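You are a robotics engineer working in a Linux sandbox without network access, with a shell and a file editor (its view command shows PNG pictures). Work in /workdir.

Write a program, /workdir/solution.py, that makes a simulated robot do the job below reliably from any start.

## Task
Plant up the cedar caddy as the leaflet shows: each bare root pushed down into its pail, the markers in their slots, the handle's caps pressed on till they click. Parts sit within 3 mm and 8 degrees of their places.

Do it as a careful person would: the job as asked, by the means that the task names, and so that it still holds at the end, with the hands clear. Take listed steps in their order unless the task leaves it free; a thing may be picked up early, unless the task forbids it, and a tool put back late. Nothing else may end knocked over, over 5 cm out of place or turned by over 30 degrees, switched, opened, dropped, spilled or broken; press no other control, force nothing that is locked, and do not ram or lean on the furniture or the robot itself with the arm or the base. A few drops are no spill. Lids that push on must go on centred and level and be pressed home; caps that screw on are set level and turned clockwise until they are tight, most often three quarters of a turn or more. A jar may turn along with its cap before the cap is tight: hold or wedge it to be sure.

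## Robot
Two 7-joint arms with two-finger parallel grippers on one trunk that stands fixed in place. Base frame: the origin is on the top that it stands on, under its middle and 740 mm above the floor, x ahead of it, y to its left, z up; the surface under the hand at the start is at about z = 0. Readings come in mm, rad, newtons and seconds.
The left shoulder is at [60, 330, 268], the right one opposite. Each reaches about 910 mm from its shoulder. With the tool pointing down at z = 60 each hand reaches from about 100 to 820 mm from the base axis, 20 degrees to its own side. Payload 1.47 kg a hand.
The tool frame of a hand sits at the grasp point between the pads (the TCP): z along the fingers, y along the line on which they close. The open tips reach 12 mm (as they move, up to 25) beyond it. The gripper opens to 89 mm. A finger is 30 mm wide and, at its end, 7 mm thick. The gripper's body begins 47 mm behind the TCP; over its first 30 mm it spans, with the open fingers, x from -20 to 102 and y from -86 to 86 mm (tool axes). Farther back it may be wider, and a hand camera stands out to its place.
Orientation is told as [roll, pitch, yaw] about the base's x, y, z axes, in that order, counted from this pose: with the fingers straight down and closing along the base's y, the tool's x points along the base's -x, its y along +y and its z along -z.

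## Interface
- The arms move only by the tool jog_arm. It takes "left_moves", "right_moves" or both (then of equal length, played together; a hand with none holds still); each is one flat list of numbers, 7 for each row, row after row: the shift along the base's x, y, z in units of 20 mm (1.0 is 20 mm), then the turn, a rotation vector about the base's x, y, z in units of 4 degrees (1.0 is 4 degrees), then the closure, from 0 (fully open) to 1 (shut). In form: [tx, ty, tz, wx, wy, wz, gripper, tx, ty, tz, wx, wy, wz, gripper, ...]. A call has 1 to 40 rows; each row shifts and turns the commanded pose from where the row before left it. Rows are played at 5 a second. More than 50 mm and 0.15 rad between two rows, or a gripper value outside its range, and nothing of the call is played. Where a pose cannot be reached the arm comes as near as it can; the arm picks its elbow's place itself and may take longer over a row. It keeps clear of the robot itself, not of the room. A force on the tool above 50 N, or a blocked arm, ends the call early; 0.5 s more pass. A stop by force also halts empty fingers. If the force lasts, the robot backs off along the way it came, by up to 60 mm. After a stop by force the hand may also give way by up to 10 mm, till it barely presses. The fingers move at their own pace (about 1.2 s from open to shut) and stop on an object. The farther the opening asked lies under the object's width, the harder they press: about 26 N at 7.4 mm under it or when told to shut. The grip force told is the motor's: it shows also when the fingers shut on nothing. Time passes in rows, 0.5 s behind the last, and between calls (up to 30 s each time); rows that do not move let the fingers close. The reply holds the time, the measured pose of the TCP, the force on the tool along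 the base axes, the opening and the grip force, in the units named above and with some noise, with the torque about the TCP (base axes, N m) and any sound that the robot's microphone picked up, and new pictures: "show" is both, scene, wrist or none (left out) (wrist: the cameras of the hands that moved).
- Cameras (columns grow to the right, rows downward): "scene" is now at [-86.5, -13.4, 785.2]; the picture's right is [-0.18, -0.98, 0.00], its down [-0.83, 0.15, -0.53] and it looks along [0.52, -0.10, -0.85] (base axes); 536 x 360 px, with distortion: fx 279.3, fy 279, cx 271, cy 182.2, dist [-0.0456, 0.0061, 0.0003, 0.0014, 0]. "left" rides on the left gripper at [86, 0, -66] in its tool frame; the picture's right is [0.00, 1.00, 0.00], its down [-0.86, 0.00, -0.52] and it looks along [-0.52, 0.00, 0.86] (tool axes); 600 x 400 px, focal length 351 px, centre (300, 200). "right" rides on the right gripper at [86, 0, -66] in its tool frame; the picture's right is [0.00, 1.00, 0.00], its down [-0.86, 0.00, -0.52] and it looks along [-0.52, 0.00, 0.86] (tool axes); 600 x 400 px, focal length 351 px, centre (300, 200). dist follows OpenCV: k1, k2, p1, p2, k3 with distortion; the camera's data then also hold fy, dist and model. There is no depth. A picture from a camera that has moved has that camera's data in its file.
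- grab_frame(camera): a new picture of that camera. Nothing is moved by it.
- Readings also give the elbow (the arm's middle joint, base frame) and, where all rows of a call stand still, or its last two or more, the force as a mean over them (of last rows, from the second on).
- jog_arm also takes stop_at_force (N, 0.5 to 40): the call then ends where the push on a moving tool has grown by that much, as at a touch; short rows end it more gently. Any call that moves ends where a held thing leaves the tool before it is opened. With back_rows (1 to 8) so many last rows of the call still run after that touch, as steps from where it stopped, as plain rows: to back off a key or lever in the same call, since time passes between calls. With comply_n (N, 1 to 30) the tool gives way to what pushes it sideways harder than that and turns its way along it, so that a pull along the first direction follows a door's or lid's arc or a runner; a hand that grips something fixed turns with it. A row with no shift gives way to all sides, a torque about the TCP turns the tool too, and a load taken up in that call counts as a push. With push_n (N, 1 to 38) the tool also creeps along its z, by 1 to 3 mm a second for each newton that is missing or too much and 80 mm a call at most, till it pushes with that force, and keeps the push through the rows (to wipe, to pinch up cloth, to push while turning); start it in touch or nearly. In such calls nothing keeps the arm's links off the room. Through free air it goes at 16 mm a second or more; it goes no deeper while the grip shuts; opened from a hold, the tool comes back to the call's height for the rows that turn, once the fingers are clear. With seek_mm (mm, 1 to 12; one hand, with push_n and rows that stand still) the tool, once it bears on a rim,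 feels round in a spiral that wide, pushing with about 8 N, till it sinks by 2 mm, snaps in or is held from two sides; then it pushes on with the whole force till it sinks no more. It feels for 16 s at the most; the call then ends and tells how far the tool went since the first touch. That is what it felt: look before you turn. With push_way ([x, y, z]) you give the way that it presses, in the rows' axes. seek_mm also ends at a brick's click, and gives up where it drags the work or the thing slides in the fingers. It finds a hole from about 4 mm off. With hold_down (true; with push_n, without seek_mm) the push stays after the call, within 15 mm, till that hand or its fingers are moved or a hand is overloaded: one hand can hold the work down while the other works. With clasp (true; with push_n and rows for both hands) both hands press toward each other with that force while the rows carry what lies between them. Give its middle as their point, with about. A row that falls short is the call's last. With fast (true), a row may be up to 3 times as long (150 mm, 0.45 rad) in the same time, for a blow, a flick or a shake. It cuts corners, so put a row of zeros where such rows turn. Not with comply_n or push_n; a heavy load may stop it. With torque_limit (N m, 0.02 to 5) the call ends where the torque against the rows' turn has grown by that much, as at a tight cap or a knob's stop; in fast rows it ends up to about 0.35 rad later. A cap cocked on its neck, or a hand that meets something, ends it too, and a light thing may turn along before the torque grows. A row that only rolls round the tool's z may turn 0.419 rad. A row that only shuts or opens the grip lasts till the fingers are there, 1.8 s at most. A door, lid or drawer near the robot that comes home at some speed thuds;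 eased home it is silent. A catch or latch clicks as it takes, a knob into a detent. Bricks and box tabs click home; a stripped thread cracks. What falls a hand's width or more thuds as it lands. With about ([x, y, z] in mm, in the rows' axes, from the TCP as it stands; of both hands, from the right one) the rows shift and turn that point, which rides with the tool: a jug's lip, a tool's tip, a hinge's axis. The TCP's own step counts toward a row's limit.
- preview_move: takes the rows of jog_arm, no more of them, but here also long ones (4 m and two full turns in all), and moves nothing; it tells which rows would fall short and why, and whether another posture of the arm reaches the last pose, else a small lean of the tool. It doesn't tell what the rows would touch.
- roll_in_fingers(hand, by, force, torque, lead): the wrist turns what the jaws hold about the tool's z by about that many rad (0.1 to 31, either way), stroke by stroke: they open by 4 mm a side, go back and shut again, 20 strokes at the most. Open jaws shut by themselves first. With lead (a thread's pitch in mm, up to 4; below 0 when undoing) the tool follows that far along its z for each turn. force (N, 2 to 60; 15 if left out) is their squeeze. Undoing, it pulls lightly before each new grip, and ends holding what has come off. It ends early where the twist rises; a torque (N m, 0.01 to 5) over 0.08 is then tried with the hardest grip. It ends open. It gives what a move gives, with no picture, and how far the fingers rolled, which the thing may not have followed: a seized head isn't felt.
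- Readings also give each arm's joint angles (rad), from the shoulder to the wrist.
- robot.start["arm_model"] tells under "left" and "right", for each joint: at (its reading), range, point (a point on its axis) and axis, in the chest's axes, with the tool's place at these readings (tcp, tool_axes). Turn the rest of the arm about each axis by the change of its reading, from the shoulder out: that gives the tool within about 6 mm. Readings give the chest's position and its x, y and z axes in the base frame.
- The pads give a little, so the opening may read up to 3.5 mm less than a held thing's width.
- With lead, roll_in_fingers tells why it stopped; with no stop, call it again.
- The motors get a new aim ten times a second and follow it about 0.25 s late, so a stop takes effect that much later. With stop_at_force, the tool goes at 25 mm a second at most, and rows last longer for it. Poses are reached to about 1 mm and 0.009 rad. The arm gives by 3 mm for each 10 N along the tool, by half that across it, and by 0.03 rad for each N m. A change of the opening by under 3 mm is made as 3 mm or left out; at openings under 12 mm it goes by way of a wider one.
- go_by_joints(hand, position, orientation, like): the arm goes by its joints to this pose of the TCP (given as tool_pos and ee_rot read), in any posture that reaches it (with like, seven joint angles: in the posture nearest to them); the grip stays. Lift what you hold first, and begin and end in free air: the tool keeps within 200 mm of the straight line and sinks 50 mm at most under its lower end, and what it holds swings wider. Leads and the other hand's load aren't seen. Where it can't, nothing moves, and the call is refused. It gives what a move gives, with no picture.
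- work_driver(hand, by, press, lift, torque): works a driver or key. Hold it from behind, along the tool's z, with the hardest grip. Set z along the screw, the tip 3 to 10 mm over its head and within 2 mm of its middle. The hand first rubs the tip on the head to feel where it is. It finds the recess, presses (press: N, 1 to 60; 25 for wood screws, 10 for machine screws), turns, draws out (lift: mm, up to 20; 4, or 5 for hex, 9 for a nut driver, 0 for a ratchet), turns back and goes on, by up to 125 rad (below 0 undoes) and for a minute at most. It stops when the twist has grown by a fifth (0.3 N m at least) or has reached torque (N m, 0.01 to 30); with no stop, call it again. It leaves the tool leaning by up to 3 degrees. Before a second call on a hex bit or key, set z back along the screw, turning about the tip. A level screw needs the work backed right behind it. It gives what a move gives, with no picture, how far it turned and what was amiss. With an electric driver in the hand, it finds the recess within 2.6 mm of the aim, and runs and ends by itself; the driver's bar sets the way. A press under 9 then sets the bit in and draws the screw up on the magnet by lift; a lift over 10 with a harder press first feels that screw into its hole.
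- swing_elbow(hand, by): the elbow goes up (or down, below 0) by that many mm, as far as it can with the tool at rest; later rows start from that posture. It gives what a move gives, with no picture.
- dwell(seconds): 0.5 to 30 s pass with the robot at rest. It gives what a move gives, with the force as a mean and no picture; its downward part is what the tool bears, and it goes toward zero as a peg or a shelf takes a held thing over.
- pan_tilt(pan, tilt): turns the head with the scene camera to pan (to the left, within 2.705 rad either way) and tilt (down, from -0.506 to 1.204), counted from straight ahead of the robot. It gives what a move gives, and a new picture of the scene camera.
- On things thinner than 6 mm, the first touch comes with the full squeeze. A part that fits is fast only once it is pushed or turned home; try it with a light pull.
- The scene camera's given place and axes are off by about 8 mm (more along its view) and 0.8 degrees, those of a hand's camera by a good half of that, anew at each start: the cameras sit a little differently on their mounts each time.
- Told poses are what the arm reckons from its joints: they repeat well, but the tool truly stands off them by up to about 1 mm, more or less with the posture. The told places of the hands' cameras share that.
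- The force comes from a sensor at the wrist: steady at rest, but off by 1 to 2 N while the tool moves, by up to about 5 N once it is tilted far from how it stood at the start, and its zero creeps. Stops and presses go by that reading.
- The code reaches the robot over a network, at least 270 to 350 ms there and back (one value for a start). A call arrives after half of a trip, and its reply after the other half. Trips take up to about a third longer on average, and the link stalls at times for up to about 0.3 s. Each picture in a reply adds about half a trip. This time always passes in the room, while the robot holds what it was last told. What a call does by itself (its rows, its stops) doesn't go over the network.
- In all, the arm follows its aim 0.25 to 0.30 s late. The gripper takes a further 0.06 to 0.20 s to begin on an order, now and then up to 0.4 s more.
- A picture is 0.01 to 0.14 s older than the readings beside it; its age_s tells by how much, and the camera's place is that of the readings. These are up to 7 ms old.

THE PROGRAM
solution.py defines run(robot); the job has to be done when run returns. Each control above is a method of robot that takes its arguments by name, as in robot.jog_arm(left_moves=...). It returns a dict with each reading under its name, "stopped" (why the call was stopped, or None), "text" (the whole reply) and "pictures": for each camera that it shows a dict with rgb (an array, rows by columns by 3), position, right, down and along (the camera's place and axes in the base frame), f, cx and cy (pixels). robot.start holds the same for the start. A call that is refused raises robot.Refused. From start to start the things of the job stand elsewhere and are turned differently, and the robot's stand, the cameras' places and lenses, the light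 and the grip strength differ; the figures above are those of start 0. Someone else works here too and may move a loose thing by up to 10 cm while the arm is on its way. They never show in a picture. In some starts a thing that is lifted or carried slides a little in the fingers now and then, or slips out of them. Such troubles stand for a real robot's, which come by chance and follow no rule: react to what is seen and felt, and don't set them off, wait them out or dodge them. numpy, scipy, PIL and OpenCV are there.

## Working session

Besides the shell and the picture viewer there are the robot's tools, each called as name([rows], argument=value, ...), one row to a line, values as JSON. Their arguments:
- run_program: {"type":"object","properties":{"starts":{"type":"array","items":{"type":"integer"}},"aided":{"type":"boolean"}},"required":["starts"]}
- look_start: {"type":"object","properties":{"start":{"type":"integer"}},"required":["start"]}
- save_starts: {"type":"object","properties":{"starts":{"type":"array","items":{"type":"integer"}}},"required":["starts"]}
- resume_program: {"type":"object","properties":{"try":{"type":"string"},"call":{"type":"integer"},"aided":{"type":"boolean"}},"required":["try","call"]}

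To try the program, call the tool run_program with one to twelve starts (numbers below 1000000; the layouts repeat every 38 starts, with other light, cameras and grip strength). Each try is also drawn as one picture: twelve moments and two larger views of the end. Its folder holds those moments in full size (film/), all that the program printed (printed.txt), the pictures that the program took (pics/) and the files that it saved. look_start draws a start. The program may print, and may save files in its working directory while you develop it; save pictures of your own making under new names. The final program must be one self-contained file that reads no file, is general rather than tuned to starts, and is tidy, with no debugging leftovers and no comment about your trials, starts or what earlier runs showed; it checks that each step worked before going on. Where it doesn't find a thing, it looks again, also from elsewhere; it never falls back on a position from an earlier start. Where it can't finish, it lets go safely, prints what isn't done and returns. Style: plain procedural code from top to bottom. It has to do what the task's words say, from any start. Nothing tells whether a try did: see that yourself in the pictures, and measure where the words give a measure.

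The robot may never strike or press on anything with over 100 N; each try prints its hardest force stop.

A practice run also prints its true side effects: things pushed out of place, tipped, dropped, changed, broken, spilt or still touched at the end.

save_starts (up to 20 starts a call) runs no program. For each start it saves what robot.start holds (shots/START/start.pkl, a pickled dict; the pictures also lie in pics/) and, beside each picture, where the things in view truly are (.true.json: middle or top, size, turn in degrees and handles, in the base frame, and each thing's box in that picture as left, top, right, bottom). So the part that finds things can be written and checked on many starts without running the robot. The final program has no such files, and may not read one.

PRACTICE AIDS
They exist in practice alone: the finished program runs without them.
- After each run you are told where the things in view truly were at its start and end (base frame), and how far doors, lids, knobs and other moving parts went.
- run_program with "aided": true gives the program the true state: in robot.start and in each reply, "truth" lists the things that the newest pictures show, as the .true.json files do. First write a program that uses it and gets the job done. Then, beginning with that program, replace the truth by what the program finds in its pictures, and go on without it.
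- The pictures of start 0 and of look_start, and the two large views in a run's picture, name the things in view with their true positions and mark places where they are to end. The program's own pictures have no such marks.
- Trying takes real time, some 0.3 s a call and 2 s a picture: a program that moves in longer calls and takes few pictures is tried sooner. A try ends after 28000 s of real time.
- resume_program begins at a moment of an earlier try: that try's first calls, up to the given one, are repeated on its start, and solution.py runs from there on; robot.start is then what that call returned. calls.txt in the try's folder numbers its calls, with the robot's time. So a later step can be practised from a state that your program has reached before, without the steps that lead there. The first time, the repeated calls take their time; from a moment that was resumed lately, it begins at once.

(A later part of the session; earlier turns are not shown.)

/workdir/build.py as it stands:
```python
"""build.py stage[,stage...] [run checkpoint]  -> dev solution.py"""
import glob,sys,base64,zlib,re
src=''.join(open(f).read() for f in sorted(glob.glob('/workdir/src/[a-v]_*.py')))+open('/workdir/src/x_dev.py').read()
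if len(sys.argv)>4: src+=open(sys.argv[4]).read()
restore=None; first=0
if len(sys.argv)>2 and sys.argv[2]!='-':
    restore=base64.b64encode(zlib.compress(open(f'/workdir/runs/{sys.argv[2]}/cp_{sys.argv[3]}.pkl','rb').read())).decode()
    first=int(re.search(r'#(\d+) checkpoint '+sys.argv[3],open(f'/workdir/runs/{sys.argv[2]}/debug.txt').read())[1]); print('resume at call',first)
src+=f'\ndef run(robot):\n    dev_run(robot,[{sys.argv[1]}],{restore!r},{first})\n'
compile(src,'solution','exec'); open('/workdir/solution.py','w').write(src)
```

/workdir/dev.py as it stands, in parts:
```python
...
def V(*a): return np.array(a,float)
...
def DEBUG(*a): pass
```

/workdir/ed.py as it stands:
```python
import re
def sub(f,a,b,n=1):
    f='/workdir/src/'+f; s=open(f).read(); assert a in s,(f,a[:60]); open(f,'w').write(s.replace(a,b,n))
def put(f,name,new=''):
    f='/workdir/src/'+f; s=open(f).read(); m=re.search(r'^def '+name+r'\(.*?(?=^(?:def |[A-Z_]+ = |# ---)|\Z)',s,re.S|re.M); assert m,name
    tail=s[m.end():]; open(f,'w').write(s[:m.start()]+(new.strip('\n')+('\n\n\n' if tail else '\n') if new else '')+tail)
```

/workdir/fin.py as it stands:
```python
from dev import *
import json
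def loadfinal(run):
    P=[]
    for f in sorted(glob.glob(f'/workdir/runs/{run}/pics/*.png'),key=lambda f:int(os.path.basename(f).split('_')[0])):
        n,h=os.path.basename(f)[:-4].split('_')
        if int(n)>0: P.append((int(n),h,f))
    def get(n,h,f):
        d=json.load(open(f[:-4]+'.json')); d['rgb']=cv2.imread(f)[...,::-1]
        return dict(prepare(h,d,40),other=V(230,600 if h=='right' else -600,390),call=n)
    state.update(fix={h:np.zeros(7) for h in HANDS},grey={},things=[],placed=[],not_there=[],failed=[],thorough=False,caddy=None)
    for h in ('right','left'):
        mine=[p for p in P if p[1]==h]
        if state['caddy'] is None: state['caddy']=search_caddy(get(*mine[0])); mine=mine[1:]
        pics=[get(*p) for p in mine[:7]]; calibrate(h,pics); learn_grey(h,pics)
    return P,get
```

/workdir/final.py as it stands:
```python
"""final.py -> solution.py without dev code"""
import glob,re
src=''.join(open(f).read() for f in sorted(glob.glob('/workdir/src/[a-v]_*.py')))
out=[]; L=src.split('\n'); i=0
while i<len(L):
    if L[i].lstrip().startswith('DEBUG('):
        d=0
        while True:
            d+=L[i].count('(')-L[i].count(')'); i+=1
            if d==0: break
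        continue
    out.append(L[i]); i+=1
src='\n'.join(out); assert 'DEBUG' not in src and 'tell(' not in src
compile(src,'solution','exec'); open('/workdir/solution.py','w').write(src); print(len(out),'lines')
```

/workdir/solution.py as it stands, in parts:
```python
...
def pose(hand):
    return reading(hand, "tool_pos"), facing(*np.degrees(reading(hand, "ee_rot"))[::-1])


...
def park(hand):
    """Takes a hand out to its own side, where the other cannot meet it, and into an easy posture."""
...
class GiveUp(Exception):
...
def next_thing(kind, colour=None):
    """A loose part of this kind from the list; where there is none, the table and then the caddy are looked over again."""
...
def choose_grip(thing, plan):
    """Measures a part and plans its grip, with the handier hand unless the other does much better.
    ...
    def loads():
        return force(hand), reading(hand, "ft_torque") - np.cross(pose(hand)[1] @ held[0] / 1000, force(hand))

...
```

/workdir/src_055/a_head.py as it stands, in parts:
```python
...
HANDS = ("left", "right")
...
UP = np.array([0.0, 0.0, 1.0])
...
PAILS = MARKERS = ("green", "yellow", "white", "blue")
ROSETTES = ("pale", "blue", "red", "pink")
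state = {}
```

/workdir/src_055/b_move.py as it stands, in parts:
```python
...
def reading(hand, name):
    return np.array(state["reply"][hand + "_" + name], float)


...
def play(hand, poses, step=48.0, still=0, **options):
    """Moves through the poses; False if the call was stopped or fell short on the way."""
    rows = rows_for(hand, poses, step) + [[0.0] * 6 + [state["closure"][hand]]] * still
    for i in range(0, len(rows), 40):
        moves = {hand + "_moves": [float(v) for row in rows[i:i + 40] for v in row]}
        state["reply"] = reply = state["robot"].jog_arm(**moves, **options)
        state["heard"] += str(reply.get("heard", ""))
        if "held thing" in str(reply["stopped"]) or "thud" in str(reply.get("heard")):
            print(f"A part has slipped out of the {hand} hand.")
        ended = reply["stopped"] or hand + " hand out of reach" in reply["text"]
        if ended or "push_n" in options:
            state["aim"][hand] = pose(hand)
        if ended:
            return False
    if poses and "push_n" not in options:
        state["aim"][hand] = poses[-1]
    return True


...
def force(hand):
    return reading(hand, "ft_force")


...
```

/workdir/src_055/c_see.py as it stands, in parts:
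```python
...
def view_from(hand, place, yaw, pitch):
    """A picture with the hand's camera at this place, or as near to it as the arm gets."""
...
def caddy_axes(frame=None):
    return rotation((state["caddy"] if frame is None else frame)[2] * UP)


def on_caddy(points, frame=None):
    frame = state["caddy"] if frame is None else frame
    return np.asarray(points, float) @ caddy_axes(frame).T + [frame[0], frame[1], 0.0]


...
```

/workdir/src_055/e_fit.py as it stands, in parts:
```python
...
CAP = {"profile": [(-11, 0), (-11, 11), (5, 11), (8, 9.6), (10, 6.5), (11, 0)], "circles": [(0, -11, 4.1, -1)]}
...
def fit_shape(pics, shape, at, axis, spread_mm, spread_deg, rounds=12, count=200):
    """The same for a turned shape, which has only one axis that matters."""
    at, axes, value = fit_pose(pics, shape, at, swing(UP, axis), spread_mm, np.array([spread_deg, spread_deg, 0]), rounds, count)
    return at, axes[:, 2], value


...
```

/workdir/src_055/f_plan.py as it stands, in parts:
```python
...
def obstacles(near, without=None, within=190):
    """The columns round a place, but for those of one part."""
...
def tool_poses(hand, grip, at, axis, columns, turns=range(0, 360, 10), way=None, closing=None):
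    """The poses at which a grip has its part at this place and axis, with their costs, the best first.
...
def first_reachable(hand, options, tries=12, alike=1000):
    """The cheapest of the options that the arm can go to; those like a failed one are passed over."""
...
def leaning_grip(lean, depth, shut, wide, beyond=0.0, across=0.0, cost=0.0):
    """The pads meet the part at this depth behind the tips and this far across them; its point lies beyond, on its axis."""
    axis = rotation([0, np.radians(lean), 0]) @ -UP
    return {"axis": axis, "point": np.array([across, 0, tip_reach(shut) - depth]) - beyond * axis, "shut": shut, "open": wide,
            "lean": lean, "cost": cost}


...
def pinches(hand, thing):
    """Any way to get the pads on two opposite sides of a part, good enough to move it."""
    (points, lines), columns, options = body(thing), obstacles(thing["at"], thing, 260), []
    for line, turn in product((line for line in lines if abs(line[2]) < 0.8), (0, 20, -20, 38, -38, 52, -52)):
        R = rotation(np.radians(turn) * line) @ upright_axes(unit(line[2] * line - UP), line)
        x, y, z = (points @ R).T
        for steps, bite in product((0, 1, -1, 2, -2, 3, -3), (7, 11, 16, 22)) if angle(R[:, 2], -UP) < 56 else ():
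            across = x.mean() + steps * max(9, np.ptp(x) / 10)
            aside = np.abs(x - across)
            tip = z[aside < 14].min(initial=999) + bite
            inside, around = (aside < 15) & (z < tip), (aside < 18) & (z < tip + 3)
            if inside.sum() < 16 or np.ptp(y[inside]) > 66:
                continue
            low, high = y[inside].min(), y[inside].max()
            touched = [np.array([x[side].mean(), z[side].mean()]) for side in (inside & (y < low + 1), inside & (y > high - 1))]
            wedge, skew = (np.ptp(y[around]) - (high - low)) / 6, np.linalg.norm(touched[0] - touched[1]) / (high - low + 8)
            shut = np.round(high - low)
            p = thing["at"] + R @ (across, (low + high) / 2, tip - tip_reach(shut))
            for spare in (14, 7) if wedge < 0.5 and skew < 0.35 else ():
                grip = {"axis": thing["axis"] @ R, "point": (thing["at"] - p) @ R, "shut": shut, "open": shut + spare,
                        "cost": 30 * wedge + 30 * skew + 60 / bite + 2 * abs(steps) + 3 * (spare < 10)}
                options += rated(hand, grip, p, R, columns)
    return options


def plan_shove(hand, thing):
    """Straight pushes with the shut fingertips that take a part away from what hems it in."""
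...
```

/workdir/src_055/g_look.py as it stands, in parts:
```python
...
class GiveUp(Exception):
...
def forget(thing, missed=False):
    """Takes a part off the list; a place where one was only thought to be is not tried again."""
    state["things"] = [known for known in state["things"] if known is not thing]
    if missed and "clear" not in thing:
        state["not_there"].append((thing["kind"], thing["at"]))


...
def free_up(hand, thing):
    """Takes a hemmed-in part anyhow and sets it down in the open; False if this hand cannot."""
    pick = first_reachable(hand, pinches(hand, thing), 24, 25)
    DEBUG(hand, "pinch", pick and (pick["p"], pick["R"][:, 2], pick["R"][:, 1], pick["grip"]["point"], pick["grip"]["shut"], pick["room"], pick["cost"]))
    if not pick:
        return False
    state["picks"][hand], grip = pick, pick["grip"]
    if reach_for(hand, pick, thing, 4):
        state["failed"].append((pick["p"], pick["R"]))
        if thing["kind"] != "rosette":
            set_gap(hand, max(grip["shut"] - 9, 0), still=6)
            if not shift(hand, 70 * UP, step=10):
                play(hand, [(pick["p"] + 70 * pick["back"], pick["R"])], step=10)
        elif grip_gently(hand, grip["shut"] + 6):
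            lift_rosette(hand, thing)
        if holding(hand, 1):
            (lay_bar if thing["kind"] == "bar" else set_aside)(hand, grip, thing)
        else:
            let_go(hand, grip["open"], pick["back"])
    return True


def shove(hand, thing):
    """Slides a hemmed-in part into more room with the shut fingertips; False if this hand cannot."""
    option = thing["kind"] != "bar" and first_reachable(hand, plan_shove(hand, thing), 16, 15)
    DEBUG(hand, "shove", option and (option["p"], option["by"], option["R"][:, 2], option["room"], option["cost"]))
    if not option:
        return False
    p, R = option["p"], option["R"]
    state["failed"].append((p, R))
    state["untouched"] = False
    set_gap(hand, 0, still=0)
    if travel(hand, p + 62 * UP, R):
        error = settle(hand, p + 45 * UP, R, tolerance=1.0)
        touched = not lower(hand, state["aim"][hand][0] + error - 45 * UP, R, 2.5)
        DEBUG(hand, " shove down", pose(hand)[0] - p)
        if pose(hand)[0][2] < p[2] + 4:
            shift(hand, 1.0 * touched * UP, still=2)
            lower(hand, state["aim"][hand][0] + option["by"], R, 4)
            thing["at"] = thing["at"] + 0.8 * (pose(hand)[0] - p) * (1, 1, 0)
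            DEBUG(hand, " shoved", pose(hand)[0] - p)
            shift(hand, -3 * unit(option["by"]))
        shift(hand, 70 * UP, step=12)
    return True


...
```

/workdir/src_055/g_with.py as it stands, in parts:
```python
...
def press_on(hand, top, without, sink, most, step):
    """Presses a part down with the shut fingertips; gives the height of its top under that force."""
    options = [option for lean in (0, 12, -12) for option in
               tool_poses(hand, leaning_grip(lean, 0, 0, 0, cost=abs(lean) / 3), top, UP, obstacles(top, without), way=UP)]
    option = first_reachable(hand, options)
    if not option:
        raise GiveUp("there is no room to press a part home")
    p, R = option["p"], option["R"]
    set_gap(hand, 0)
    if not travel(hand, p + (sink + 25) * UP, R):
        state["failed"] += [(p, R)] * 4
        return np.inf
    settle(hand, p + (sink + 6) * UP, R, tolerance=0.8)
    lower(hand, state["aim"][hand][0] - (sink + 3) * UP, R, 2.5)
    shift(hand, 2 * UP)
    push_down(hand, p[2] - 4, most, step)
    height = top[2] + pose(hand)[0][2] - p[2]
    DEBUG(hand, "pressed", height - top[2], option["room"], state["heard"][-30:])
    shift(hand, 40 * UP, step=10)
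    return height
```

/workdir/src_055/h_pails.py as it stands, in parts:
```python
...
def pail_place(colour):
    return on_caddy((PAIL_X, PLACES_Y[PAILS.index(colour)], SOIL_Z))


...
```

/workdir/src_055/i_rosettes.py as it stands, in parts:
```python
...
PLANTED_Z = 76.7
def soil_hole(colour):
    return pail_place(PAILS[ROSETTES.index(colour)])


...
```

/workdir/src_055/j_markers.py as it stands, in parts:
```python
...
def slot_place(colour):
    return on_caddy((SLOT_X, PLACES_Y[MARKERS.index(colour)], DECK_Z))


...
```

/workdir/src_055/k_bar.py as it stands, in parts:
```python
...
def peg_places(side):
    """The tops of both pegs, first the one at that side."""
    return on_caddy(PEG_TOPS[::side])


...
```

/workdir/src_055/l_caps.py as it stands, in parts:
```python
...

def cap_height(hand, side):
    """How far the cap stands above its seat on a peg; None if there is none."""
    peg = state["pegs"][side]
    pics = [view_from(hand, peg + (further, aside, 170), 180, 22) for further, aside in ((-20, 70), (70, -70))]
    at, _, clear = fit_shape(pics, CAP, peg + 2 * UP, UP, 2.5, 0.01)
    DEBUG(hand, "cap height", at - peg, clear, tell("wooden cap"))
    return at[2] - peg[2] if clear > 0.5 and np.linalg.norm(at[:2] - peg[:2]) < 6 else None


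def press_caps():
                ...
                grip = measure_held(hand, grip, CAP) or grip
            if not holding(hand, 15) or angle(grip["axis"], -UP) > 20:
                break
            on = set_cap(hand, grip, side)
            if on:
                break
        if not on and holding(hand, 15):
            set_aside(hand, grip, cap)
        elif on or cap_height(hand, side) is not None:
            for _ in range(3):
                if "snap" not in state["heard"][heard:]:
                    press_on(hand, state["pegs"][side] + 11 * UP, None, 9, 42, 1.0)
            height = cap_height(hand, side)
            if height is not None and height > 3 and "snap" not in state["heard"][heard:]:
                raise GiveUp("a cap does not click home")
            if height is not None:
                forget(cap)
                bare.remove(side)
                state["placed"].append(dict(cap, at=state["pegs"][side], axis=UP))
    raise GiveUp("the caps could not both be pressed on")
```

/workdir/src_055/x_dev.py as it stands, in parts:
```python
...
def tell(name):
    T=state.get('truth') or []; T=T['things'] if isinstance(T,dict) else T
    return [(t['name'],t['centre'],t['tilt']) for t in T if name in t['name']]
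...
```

```bash
cd /workdir && cat > e1.py <<'EOF'
from ed import *
sub('f_plan.py','''            if inside.sum() < 16 or np.ptp(y[inside]) > 66:
                continue
''','''            if inside.sum() < 16 or np.ptp(y[inside]) > 66 or (thing["kind"] == "cap" and (tip < 2 or abs(across) > 11)):
                continue
''')
sub('f_plan.py','''    """Any way to get the pads on two opposite sides of a part, good enough to move it."""''','''    """Any way to get the pads on two opposite sides of a part, good enough to move it; a cap is held at its middle, never by its dome."""''')
sub('g_look.py','first_reachable(hand, pinches(hand, thing), 24, 25)','first_reachable(hand, pinches(hand, thing), 40, 6 if thing["kind"] == "cap" else 25)')
sub('g_look.py','first_reachable(hand, plan_shove(hand, thing), 16, 15)','first_reachable(hand, plan_shove(hand, thing), 24, 15)')
sub('g_with.py','''    if not option:
        raise GiveUp("there is no room to press a part home")
''','''    if not option:
        return np.inf
''')
sub('g_with.py','''gives the height of its top under that force."""''','''gives the height of its top under that force (infinite if out of reach)."""''')
sub('b_move.py','''        if "held thing" in str(reply["stopped"]) or "thud" in str(reply.get("heard")):
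            print(f"A part has slipped out of the {hand} hand.")
''','''        empty = reading(hand, "finger_gap") < 1 or reading(hand, "finger_force") < 0.4
        if "thud" in str(reply.get("heard")) or (poses and empty and "held thing" in str(reply["stopped"])):
            print(f"A part has slipped out of the {hand} hand.")
''')
put('l_caps.py','cap_height','''def cap_offset(hand, side):
    """How far the cap on a peg stands from its seat, in the caddy's axes; None if there is none."""
    peg, seat = state["pegs"][side], peg_places(side)[0]
    pics = [view_from(hand, peg + (further, aside, 170), 180, 22) for further, aside in ((-20, 70), (70, -70))]
    for start in (peg, seat, seat + 7 * caddy_axes()[:, 0], seat - 7 * caddy_axes()[:, 0]):
        at, _, clear = fit_shape(pics, CAP, start + 2 * UP, UP, 2.5, 0.01)
        DEBUG(hand, "cap offset", at - seat, clear, tell("wooden cap"))
        if clear > 0.5 and np.linalg.norm(at[:2] - start[:2]) < 6:
            return (at - seat) @ caddy_axes()
    return None


def press_cap_home(hand, side, heard):
    """Presses on the cap till it clicks; False if there is none on this peg. A caddy that has stuck tilted is pressed back down."""
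    for _ in range(3):
        if "snap" not in state["heard"][heard:]:
            press_on(hand, state["pegs"][side] + 11 * UP, None, 9, 42, 1.0)
    clicked, off = "snap" in state["heard"][heard:], cap_offset(hand, side)
    for push in (20, 35):
        if off is not None and abs(off[0]) > 4:
            print("The caddy stands tilted and is pressed down.")
            press_on(hand, on_caddy((-44 * np.sign(off[0]), 152 * side, 48)), None, 10, push, 1.0)
            off = cap_offset(hand, side)
    if off is not None and off[2] > 3 and not clicked:
        raise GiveUp("a cap does not click home")
    return off is not None
''')
s=open('src/l_caps.py').read()
a=s.index('        elif on or cap_height(hand, side) is not None:'); b=s.index('    raise GiveUp("the caps could not both')
s=s[:a]+'''        elif (on or cap_offset(hand, side) is not None) and press_cap_home(hand, side, heard):
            forget(cap)
            bare.remove(side)
            state["placed"].append(dict(cap, at=state["pegs"][side], axis=UP))
'''+s[b:]
open('src/l_caps.py','w').write(s)
EOF
python e1.py && cat > t_x.py <<'EOF'
from fin import *
import dev,base64,zlib
P,get=loadfinal('055_start108')
state['pegs']={s:peg_places(s)[0] for s in (1,-1)}
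dev.DEBUG=lambda h,*a: print('  ',*a); dev.tell=lambda n:''
for calls,side in (((1188,1190),-1),((1281,1283),1)):
    it=iter([get(*p) for p in P if p[0] in calls]); dev.view_from=lambda *a: next(it)
    print(calls,cap_offset('right',side))
state['placed']=[dict(kind='pail',colour=c,at=pail_place(c),axis=UP,clear=1) for c in PAILS]+[dict(kind='marker',colour=c,at=slot_place(c)+25*UP,axis=UP,clear=1) for c in PAILS]
state['placed']+=[dict(kind='rosette',colour=c,at=soil_hole(c)*(1,1,0)+PLANTED_Z*UP,axis=UP,clear=1) for c in ROSETTES]+[dict(kind='bar',colour='bar',at=on_caddy((10,0,140)),ends=peg_places(1)-12*UP,axis=UP,clear=1)]
state['placed']+=[dict(kind='cap',colour='cap',at=peg_places(s)[0],axis=UP,clear=1) for s in (1,-1)]
for h in HANDS:
  for sx in (-44,44):
    for side in (1,-1):
        top=on_caddy((sx,152*side,48))
        o=sorted([x for lean in (0,12,-12) for x in tool_poses(h,leaning_grip(lean,0,0,0,cost=abs(lean)/3),top,UP,obstacles(top),way=UP)],key=lambda x:x['cost'])
        print(h,sx,side,len(o),[(round(x['cost']),round(x['room'],1),x['grip']['lean']) for x in o[:2]])
P,get=loadfinal('055_start105')
ok={}
for calls,side in (((987,989),-1),):
    state['pegs']={s:peg_places(s)[0] for s in (1,-1)}
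    it=iter([get(*p) for p in P if p[0] in calls]); dev.view_from=lambda *a: next(it); print(calls,cap_offset('right',side))
T=lambda k,c,*at: dict(kind=k,colour=c,at=V(*at),axis=UP)
things=[T('cap','cap',141,-367,12),T('cap','cap',201,-378,19)]+[T('pail',None,x,y,50) for x,y in ((380,271),(300,130),(390,130),(540,220))]+[T('rosette',c,x,y,z) for c,x,y,z in (('pale',333,-315,53),('blue',495,-283,45),('red',404,-485,25),('pink',509,-400,45))]
things+=[dict(T('bar','bar',147,-146,25),ends=np.array([V(147,-146,25)+s*150*V(np.cos(np.radians(-22)),np.sin(np.radians(-22)),0) for s in (1,-1)]))]
pickle.dump(dict(caddy=state['caddy'],fix=state['fix'],grey=state['grey'],things=things),open('st105.pkl','wb'))
EOF
python t_x.py; sed -n '/^def press_caps/,$p' src/l_caps.py
```

```text
   cap offset [10.87  1.55  2.64] 0.8114048236552464 
   cap offset [10.87  1.55  2.64] 0.8114048236552464 
   cap offset [10.87  1.55  2.65] 0.8118058615945777 
(1188, 1190) [10.87  1.57  2.65]
   cap offset [7.44 0.77 1.64] 0.8272450270435519 
   cap offset [7.44 0.77 1.64] 0.8272450270435519 
   cap offset [7.45 0.77 1.63] 0.8275421649091041 
(1281, 1283) [7.45 0.78 1.63]
left -44 1 0 []
left -44 -1 0 []
left 44 1 0 []
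left 44 -1 0 []
right -44 1 0 []
right -44 -1 0 []
right 44 1 0 []
right 44 -1 0 []
   cap offset [-1.19 -0.78 -0.89] 0.9898858991894767 
(987, 989) [-1.19 -0.78 -0.89]
def press_caps():
    state["pegs"], bare = {side: peg_places(side)[0] for side in (1, -1)}, [1, -1]
    for _ in range(30):
        if not bare:
            return
        cap = next_thing("cap")
        hand, pick = choose_grip(cap, plan_cap)
        if not pick or not reach_for(hand, pick, cap, 4):
            continue
        set_gap(hand, 0, still=6)
        play(hand, [(pose(hand)[0] + far * pick["back"], pick["R"]) for far in (5, 20, 70)], step=15)
        grip, heard, on = pick["grip"], len(state["heard"]), False
        side = max(bare) if hand == "left" else min(bare)
        for attempt in range(3):
            if attempt and holding(hand, 15):
                grip = measure_held(hand, grip, CAP) or grip
            if not holding(hand, 15) or angle(grip["axis"], -UP) > 20:
                break
            on = set_cap(hand, grip, side)
            if on:
                break
        if not on and holding(hand, 15):
            set_aside(hand, grip, cap)
        elif (on or cap_offset(hand, side) is not None) and press_cap_home(hand, side, heard):
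            forget(cap)
            bare.remove(side)
            state["placed"].append(dict(cap, at=state["pegs"][side], axis=UP))
    raise GiveUp("the caps could not both be pressed on")
```

```bash
cd /workdir && cat > e1.py <<'EOF'
from ed import *
sub('l_caps.py','''    for start in (peg, seat, seat + 7 * caddy_axes()[:, 0], seat - 7 * caddy_axes()[:, 0]):
''','''    for start in (peg, seat + 7 * caddy_axes()[:, 0], seat - 7 * caddy_axes()[:, 0]):
''')
sub('l_caps.py','''        if clear > 0.5 and np.linalg.norm(at[:2] - start[:2]) < 6:
''','''        if (clear > 0.5 and np.linalg.norm(at[:2] - peg[:2]) < 6) or (clear > 0.7 and np.linalg.norm(at[:2] - seat[:2]) < 18):
''')
sub('l_caps.py','152 * side, 48)), None, 10, push','152 * side, 52)), None, 8, push')
EOF
python e1.py && sed -i 's/152\*side,48/152*side,52/; /^P,get=loadfinal(.055_start105/,$d' t_x.py && python t_x.py && python - <<'EOF'
import base64,pickle
blob=base64.b64encode(open('/workdir/st105.pkl','rb').read()).decode()
open('/workdir/x8.py','w').write(f'''
def cap_test():
    state.update(pickle.loads(base64.b64decode({blob!r})),views=[],untouched=True)
    for h in sorted(HANDS,key=lambda h:-abs(pose(h)[0][1])): park(h)
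    cap=state["things"][0]; state["things"].pop(1)
    state["things"].append(dict(cap,kind="rosette",colour="x",at=V(201,-378,9)))
    for k in range(3):
        cap=next_thing("cap"); cap["hemmed in"]=max(cap.get("hemmed in",0),1)
        hand,pick=choose_grip(cap,plan_cap)
        if pick: break
    state["things"].append(dict(kind="bar",colour="bar",at=on_caddy((10,0,140)),ends=peg_places(1)-12*UP,axis=UP,clear=1))
    park("left"); press_on("right",on_caddy((-44,152,52)),None,8,20,1.0)
''')
EOF
python build.py cap_test - - x8.py && echo "    raise SystemError('test only')" >> solution.py
```

```text
   cap offset [10.87  1.55  2.64] 0.8114048236552464 
(1188, 1190) [10.87  1.56  2.64]
   cap offset [7.44 0.77 1.64] 0.8272450270435519 
(1281, 1283) [7.44 0.78 1.64]
left -44 1 11 [(17, 3.3, 12), (17, 3.3, 12)]
left -44 -1 4 [(20, 2.9, -12), (21, 3.3, 12)]
left 44 1 5 [(19, 2.8, -12), (25, 2.1, -12)]
left 44 -1 0 []
right -44 1 12 [(17, 3.3, 12), (17, 3.3, 12)]
right -44 -1 10 [(22, 2.3, -12), (23, 2.3, 12)]
right 44 1 4 [(26, 2.1, -12), (27, 1.9, -12)]
right 44 -1 2 [(20, 2.9, -12), (26, 2.1, -12)]
```

run_program(starts=[105], aided=true)

```text
start 105: the program crashed; ended at 26 s after 8 calls; force stops 0; side effects: none; picture: runs/057_start105/film.png
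truly, at the start (base frame, mm): small green pail middle [380.0, 271.0, 33.0], turned 72.0 degrees; green marker middle [475.0, 185.0, 40.0], turned -90.0 degrees; small yellow pail middle [300.0, 130.0, 33.0], turned -90.0 degrees; yellow marker middle [475.0, 45.0, 40.0], turned -90.0 degrees; small white pail middle [390.0, 130.0, 33.0], turned -90.0 degrees; white marker middle [475.0, 255.0, 40.0], turned -90.0 degrees; small blue pail middle [540.0, 220.0, 31.0], turned 112.0 degrees; blue marker middle [475.0, 115.0, 40.0], turned -90.0 degrees; handle bar middle [147.0, -146.0, 19.0], turned -22.0 degrees; bare-root pale rosette middle [333.0, -315.0, 38.0], turned 118.0 degrees; bare-root blue rosette middle [495.0, -283.0, 31.0], turned 18.0 degrees; bare-root red rosette middle [404.0, -485.0, 14.0], turned 13.0 degrees; bare-root pink rosette middle [509.0, -400.0, 31.0], turned 135.0 degrees; wooden cap middle [201.0, -378.0, 19.0], turned 167.0 degrees; wooden cap middle [141.0, -367.0, 11.0], turned 172.0 degrees; cedar caddy middle [365.0, -90.0, 84.0], turned -90.0 degrees
truly, at the end (base frame, mm): small green pail middle [380.0, 271.0, 33.0], turned 72.0 degrees; green marker middle [475.0, 185.0, 40.0], turned -90.0 degrees; small yellow pail middle [300.0, 130.0, 33.0], turned -90.0 degrees; yellow marker middle [475.0, 45.0, 40.0], turned -90.0 degrees; small white pail middle [390.0, 130.0, 33.0], turned -90.0 degrees; white marker middle [475.0, 255.0, 40.0], turned -90.0 degrees; small blue pail middle [540.0, 220.0, 31.0], turned 112.0 degrees; blue marker middle [475.0, 115.0, 40.0], turned -90.0 degrees; handle bar middle [147.0, -146.0, 19.0], turned -22.0 degrees; bare-root pale rosette middle [333.0, -315.0, 38.0], turned 118.0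 degrees; bare-root blue rosette middle [495.0, -283.0, 31.0], turned 18.0 degrees; bare-root red rosette middle [404.0, -485.0, 14.0], turned 13.0 degrees; bare-root pink rosette middle [509.0, -400.0, 31.0], turned 135.0 degrees; wooden cap middle [201.0, -378.0, 19.0], turned 167.0 degrees; wooden cap middle [141.0, -367.0, 11.0], turned 172.0 degrees; yellow t-shirt middle [232.0, -798.0, 2.0], its own corners (two of the hem, then the upper outer ends) [[-28.0, -980.0, 2.0], [-28.0, -616.0, 3.0], [359.0, -524.0, 3.0], [359.0, -1073.0, 3.0]], the middle of its top edge [456.0, -798.0, 2.0], 100% lying open
Traceback (most recent call last):
  File "solution.py", line 2440, in dev_run
    st(); checkpoint(st.__name__); done.append(st.__name__)
    ~~^^
  File "solution.py", line 2458, in cap_test
    hand,pick=choose_grip(cap,plan_cap)
              ~~~~~~~~~~~^^^^^^^^^^^^^^
  File "solution.py", line 1329, in choose_grip
    if not (measure_bar if thing["kind"] == "bar" else look_closely)(hand, thing) and hand == first:
           ~~~~~~~~~~~~~~~~~~~~~~~~~~~~~~~~~~~~~~~~~~~~~~~~~~~~~~~~~^^^^^^^^^^^^^
  File "solution.py", line 1275, in look_closely
    add_neighbours(pics, thing)
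    ~~~~~~~~~~~~~~^^^^^^^^^^^^^
  File "solution.py", line 1290, in add_neighbours
    fit = FIT[near["kind"]](pics, near)
  File "solution.py", line 1438, in <lambda>
    "rosette": lambda pics, seen: fit_rosette(pics, seen["at"], seen["colour"]),
                                  ~~~~~~~~~~~^^^^^^^^^^^^^^^^^^^^^^^^^^^^^^^^^^
  File "solution.py", line 896, in fit_rosette
    seen, centre = nearest_blobs(pics, colour, at, 200)
                   ~~~~~~~~~~~~~^^^^^^^^^^^^^^^^^^^^^^^
  File "solution.py", line 774, in nearest_blobs
    near = [blob for blob in blobs(pic, colour, at[2]) if blob["area"] > least and np.linalg.norm(blob["at"] - at) < 32]
                             ~~~~~^^^^^^^^^^^^^^^^^^^^
  File "solution.py", line 536, in blobs
    mask = cv2.morphologyEx(coloured(pic, name), cv2.MORPH_OPEN, np.ones((3, 3)))
                            ~~~~~~~~^^^^^^^^^^^
  File "solution.py", line 512, in coloured
    start, end, least = HUES[name]
                        ~~~~^^^^^^
KeyError: 'x'
GIVEUP 'x'
done [] 8 calls 3 pics 20 s
Traceback (most recent call last):
  File "solution.py", line 2465, in run
    raise SystemError('test only')
SystemError: test only
```

```bash
cd /workdir && python - <<'EOF'
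s=open('x8.py').read()
a=s.index('    cap=state["things"][0]'); b=s.index('    for k in range(3)')
s=s[:a]+'    neighbour=state["things"][1]; neighbour["at"]=V(201,-378,19)\n'+s[b:]
s=s.replace('cap=next_thing("cap");','cap=[t for t in state["things"] if t["kind"]=="cap" and t is not neighbour][0];')
open('x8.py','w').write(s)
EOF
python build.py cap_test - - x8.py && echo "    raise SystemError('test only')" >> solution.py; tail -n 14 solution.py | cut -c1-160
```

```text
def cap_test():
    state.update(pickle.loads(base64.b64decode('gASV1wUAAAAAAAB9lCiMBWNhZGR5lIwWbnVtcHkuX2NvcmUubXVsdGlhcnJheZSMDF9yZWNvbnN0cnVjdJSTlIwFbnVtcHmUjAduZGFycmF5lJOU
    for h in sorted(HANDS,key=lambda h:-abs(pose(h)[0][1])): park(h)
    neighbour=state["things"][1]; neighbour["at"]=V(201,-378,19)
    for k in range(3):
        cap=[t for t in state["things"] if t["kind"]=="cap" and t is not neighbour][0]; cap["hemmed in"]=max(cap.get("hemmed in",0),1)
        hand,pick=choose_grip(cap,plan_cap)
        if pick: break
    state["things"].append(dict(kind="bar",colour="bar",at=on_caddy((10,0,140)),ends=peg_places(1)-12*UP,axis=UP,clear=1))
    park("left"); press_on("right",on_caddy((-44,152,52)),None,8,20,1.0)

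def run(robot):
    dev_run(robot,[cap_test],None,0)
    raise SystemError('test only')
```

run_program(starts=[105], aided=true)

```text
start 105: the program crashed; ended at 60 s after 26 calls; force stops 0; side effects: none; picture: runs/058_start105/film.png
truly, at the start (base frame, mm): small green pail middle [380.0, 271.0, 33.0], turned 72.0 degrees; green marker middle [475.0, 185.0, 40.0], turned -90.0 degrees; small yellow pail middle [300.0, 130.0, 33.0], turned -90.0 degrees; yellow marker middle [475.0, 45.0, 40.0], turned -90.0 degrees; small white pail middle [390.0, 130.0, 33.0], turned -90.0 degrees; white marker middle [475.0, 255.0, 40.0], turned -90.0 degrees; small blue pail middle [540.0, 220.0, 31.0], turned 112.0 degrees; blue marker middle [475.0, 115.0, 40.0], turned -90.0 degrees; handle bar middle [147.0, -146.0, 19.0], turned -22.0 degrees; bare-root pale rosette middle [333.0, -315.0, 38.0], turned 118.0 degrees; bare-root blue rosette middle [495.0, -283.0, 31.0], turned 18.0 degrees; bare-root red rosette middle [404.0, -485.0, 14.0], turned 13.0 degrees; bare-root pink rosette middle [509.0, -400.0, 31.0], turned 135.0 degrees; wooden cap middle [201.0, -378.0, 19.0], turned 167.0 degrees; wooden cap middle [141.0, -367.0, 11.0], turned 172.0 degrees; cedar caddy middle [365.0, -90.0, 84.0], turned -90.0 degrees
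truly, at the end (base frame, mm): small green pail middle [380.0, 271.0, 33.0], turned 72.0 degrees; green marker middle [475.0, 185.0, 40.0], turned -90.0 degrees; small yellow pail middle [300.0, 130.0, 33.0], turned -90.0 degrees; yellow marker middle [475.0, 45.0, 40.0], turned -90.0 degrees; small white pail middle [390.0, 130.0, 33.0], turned -90.0 degrees; white marker middle [475.0, 255.0, 40.0], turned -90.0 degrees; small blue pail middle [540.0, 220.0, 31.0], turned 112.0 degrees; blue marker middle [475.0, 115.0, 40.0], turned -90.0 degrees; handle bar middle [147.0, -146.0, 19.0], turned -22.0 degrees; bare-root pale rosette middle [333.0, -315.0, 38.0], turned 118.0 degrees; bare-root blue rosette middle [495.0, -283.0, 31.0], turned 18.0 degrees; bare-root red rosette middle [404.0, -485.0, 14.0], turned 13.0 degrees; bare-root pink rosette middle [509.0, -400.0, 31.0], turned 135.0 degrees; wooden cap middle [201.0, -378.0, 19.0], turned 167.0 degrees; cedar caddy middle [365.0, -90.0, 84.0], turned -90.0 degrees; planting board middle [365.0, -90.0, 18.0], turned -90.0 degrees
done ['cap_test'] 26 calls 3 pics 51 s
Traceback (most recent call last):
  File "solution.py", line 2464, in run
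    raise SystemError('test only')
SystemError: test only
```

```bash
cd /workdir && python final.py && python lint.py; grep -v PREVIEW runs/058_start105/debug.txt | cut -c1-210; grep -c PREVIEW runs/058_start105/debug.txt
```

```text
2349 lines
unused top ['run']
168
#9 t26 r cap cap [ 140.1 -366.2  12.2] [ 0. -0. 1.] 0.96 89 (8.09 18.85 38 22 38) | F [ 0.2 0.2 -0.1] gap 88.9 0.1  
#25 t58 r pressed -3.91 4.00  | F [ 0.1 -0.3 -0.3] gap 0.0 21.0  
#26 checkpoint cap_test
0
```

```bash
cd /workdir && python final.py && python lint.py && wc -l solution.py && grep -n "def reachable" -A32 solution.py && grep -n "def first_reachable" -A40 solution.py
```

```text
2349 lines
unused top ['run']
168
2348 solution.py
191:def reachable(hand, poses):
192-    """Asks the robot whether it could go to the first of these poses and on through the others."""
193-    way = route(hand, *poses[0])
194-    way = way[:-2:max(1, len(way) // 12)] + way[-2:] + poses[1:]
195-    p0, R0 = state["aim"][hand]
196-    rows = []
197-    for p, R in way:
198-        rows += [*((p - p0) / 20), *(np.degrees(rotvec(R @ R0.T)) / 4), state["closure"][hand]]
199-        p0, R0 = p, R
200-    try:
201-        reply = state["robot"].preview_move(**{hand + "_moves": [float(v) for v in rows]})
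202-    except state["robot"].Refused:
203-        return False
204-    return hand + " hand would fall short" not in reply
205-
206-
207-def wound(hand):
208-    """Whether the shoulder has turned itself toward its stop."""
209-    return abs(reading(hand, "joint angles")[0]) > 2.3
210-
211-
212-def park(hand):
213-    """Takes a hand out to its own side, where the other cannot meet it, and into an easy posture."""
214-    side = 1 if hand == "left" else -1
215-    p, R = np.array([230.0, 600.0 * side, 330.0]), facing(180 + 58 * side)
216-    there = np.linalg.norm(pose(hand)[0] - p) < 10 or travel(hand, p, R)
217-    if not there or np.abs(reading(hand, "joint angles") - PARKED)[:3].max() > 1.1:
218-        shift(hand, max(380 - pose(hand)[0][2], 0) * UP, step=20)
219-        state["reply"] = state["robot"].go_by_joints(hand=hand, position=p.tolist(), orientation=[0.0, 0.0, float(np.radians(-122 * side))], like=PARKED)
220-        state["aim"][hand] = pose(hand)
221-
222-
223-def other(hand):
1057:def first_reachable(hand, options, tries=12, alike=1000):
1058-    """The cheapest of the options that the arm can go to; those like a failed one are passed over."""
1059-    failed = []
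1060-    for option in sorted(options, key=lambda option: option["cost"]):
1061-        p, R = option["p"], option["R"]
1062-        if len(failed) < tries and all(np.linalg.norm(rotvec(R @ Q.T)) > 0.3 or np.linalg.norm(p - q) > alike for q, Q in failed):
1063-            if reachable(hand, [(p + 60 * option["back"], R), (p, R)]):
1064-                return option
1065-            failed.append((p, R))
1066-    return None
1067-
1068-
1069-def leaning_grip(lean, depth, shut, wide, beyond=0.0, across=0.0, cost=0.0):
1070-    """The pads meet the part at this depth behind the tips and this far across them; its point lies beyond, on its axis."""
1071-    axis = rotation([0, np.radians(lean), 0]) @ -UP
1072-    return {"axis": axis, "point": np.array([across, 0, tip_reach(shut) - depth]) - beyond * axis, "shut": shut, "open": wide,
1073-            "lean": lean, "cost": cost}
1074-
1075-
1076-def cheapest(options):
1077-    return min((option["cost"] for option in options), default=np.inf)
1078-
1079-
1080-def paired(picks, places):
1081-    """The ways to take a part, each with the cost of the best way to its place in that grip, or else of setting it aside."""
1082-    return [dict(pick, cost=pick["cost"] + min(cheapest(places), ASIDE)) for pick in picks]
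1083-
1084-
1085-def body(thing):
1086-    """Points on a part's surface, counted from its place, and the lines along which the fingers might close on it."""
1087-    if thing["kind"] == "bar":
1088-        axes = bar_axes(unit(thing["ends"][0] - thing["ends"][1]), thing["axis"])
1089-        return box((-160, 160), (-11, 11), (-14, 0), 4) @ axes.T, [axes[:, 1], -axes[:, 1]]
1090-    if thing["kind"] == "marker":
1091-        points = np.concatenate([box((-20, 20), (-1.5, 1.5), (-12, 12), 3), box((-6, 6), (-1.5, 1.5), (-48, -12), 3)])
1092-        return points @ thing["axes"].T, [*thing["axes"].T, *-thing["axes"].T]
1093-    corners, axes = np.array(PROFILES[thing["kind"]], float), swing(UP, thing["axis"])
1094-    profile = np.concatenate([np.linspace(a, b, 2 + int(np.linalg.norm(b - a) / 3)) for a, b in zip(corners, corners[1:])])
1095-    points = np.concatenate([h * thing["axis"] + ring(radius, axes, 24) for h, radius in profile])
1096-    lines = [direction(azimuth, tilt) for azimuth in range(0, 360, 15) for tilt in (55, 90, 125)]
1097-    return np.concatenate([points, thing["leaves"][::15] - thing["at"]]) if "leaves" in thing else points, lines
```

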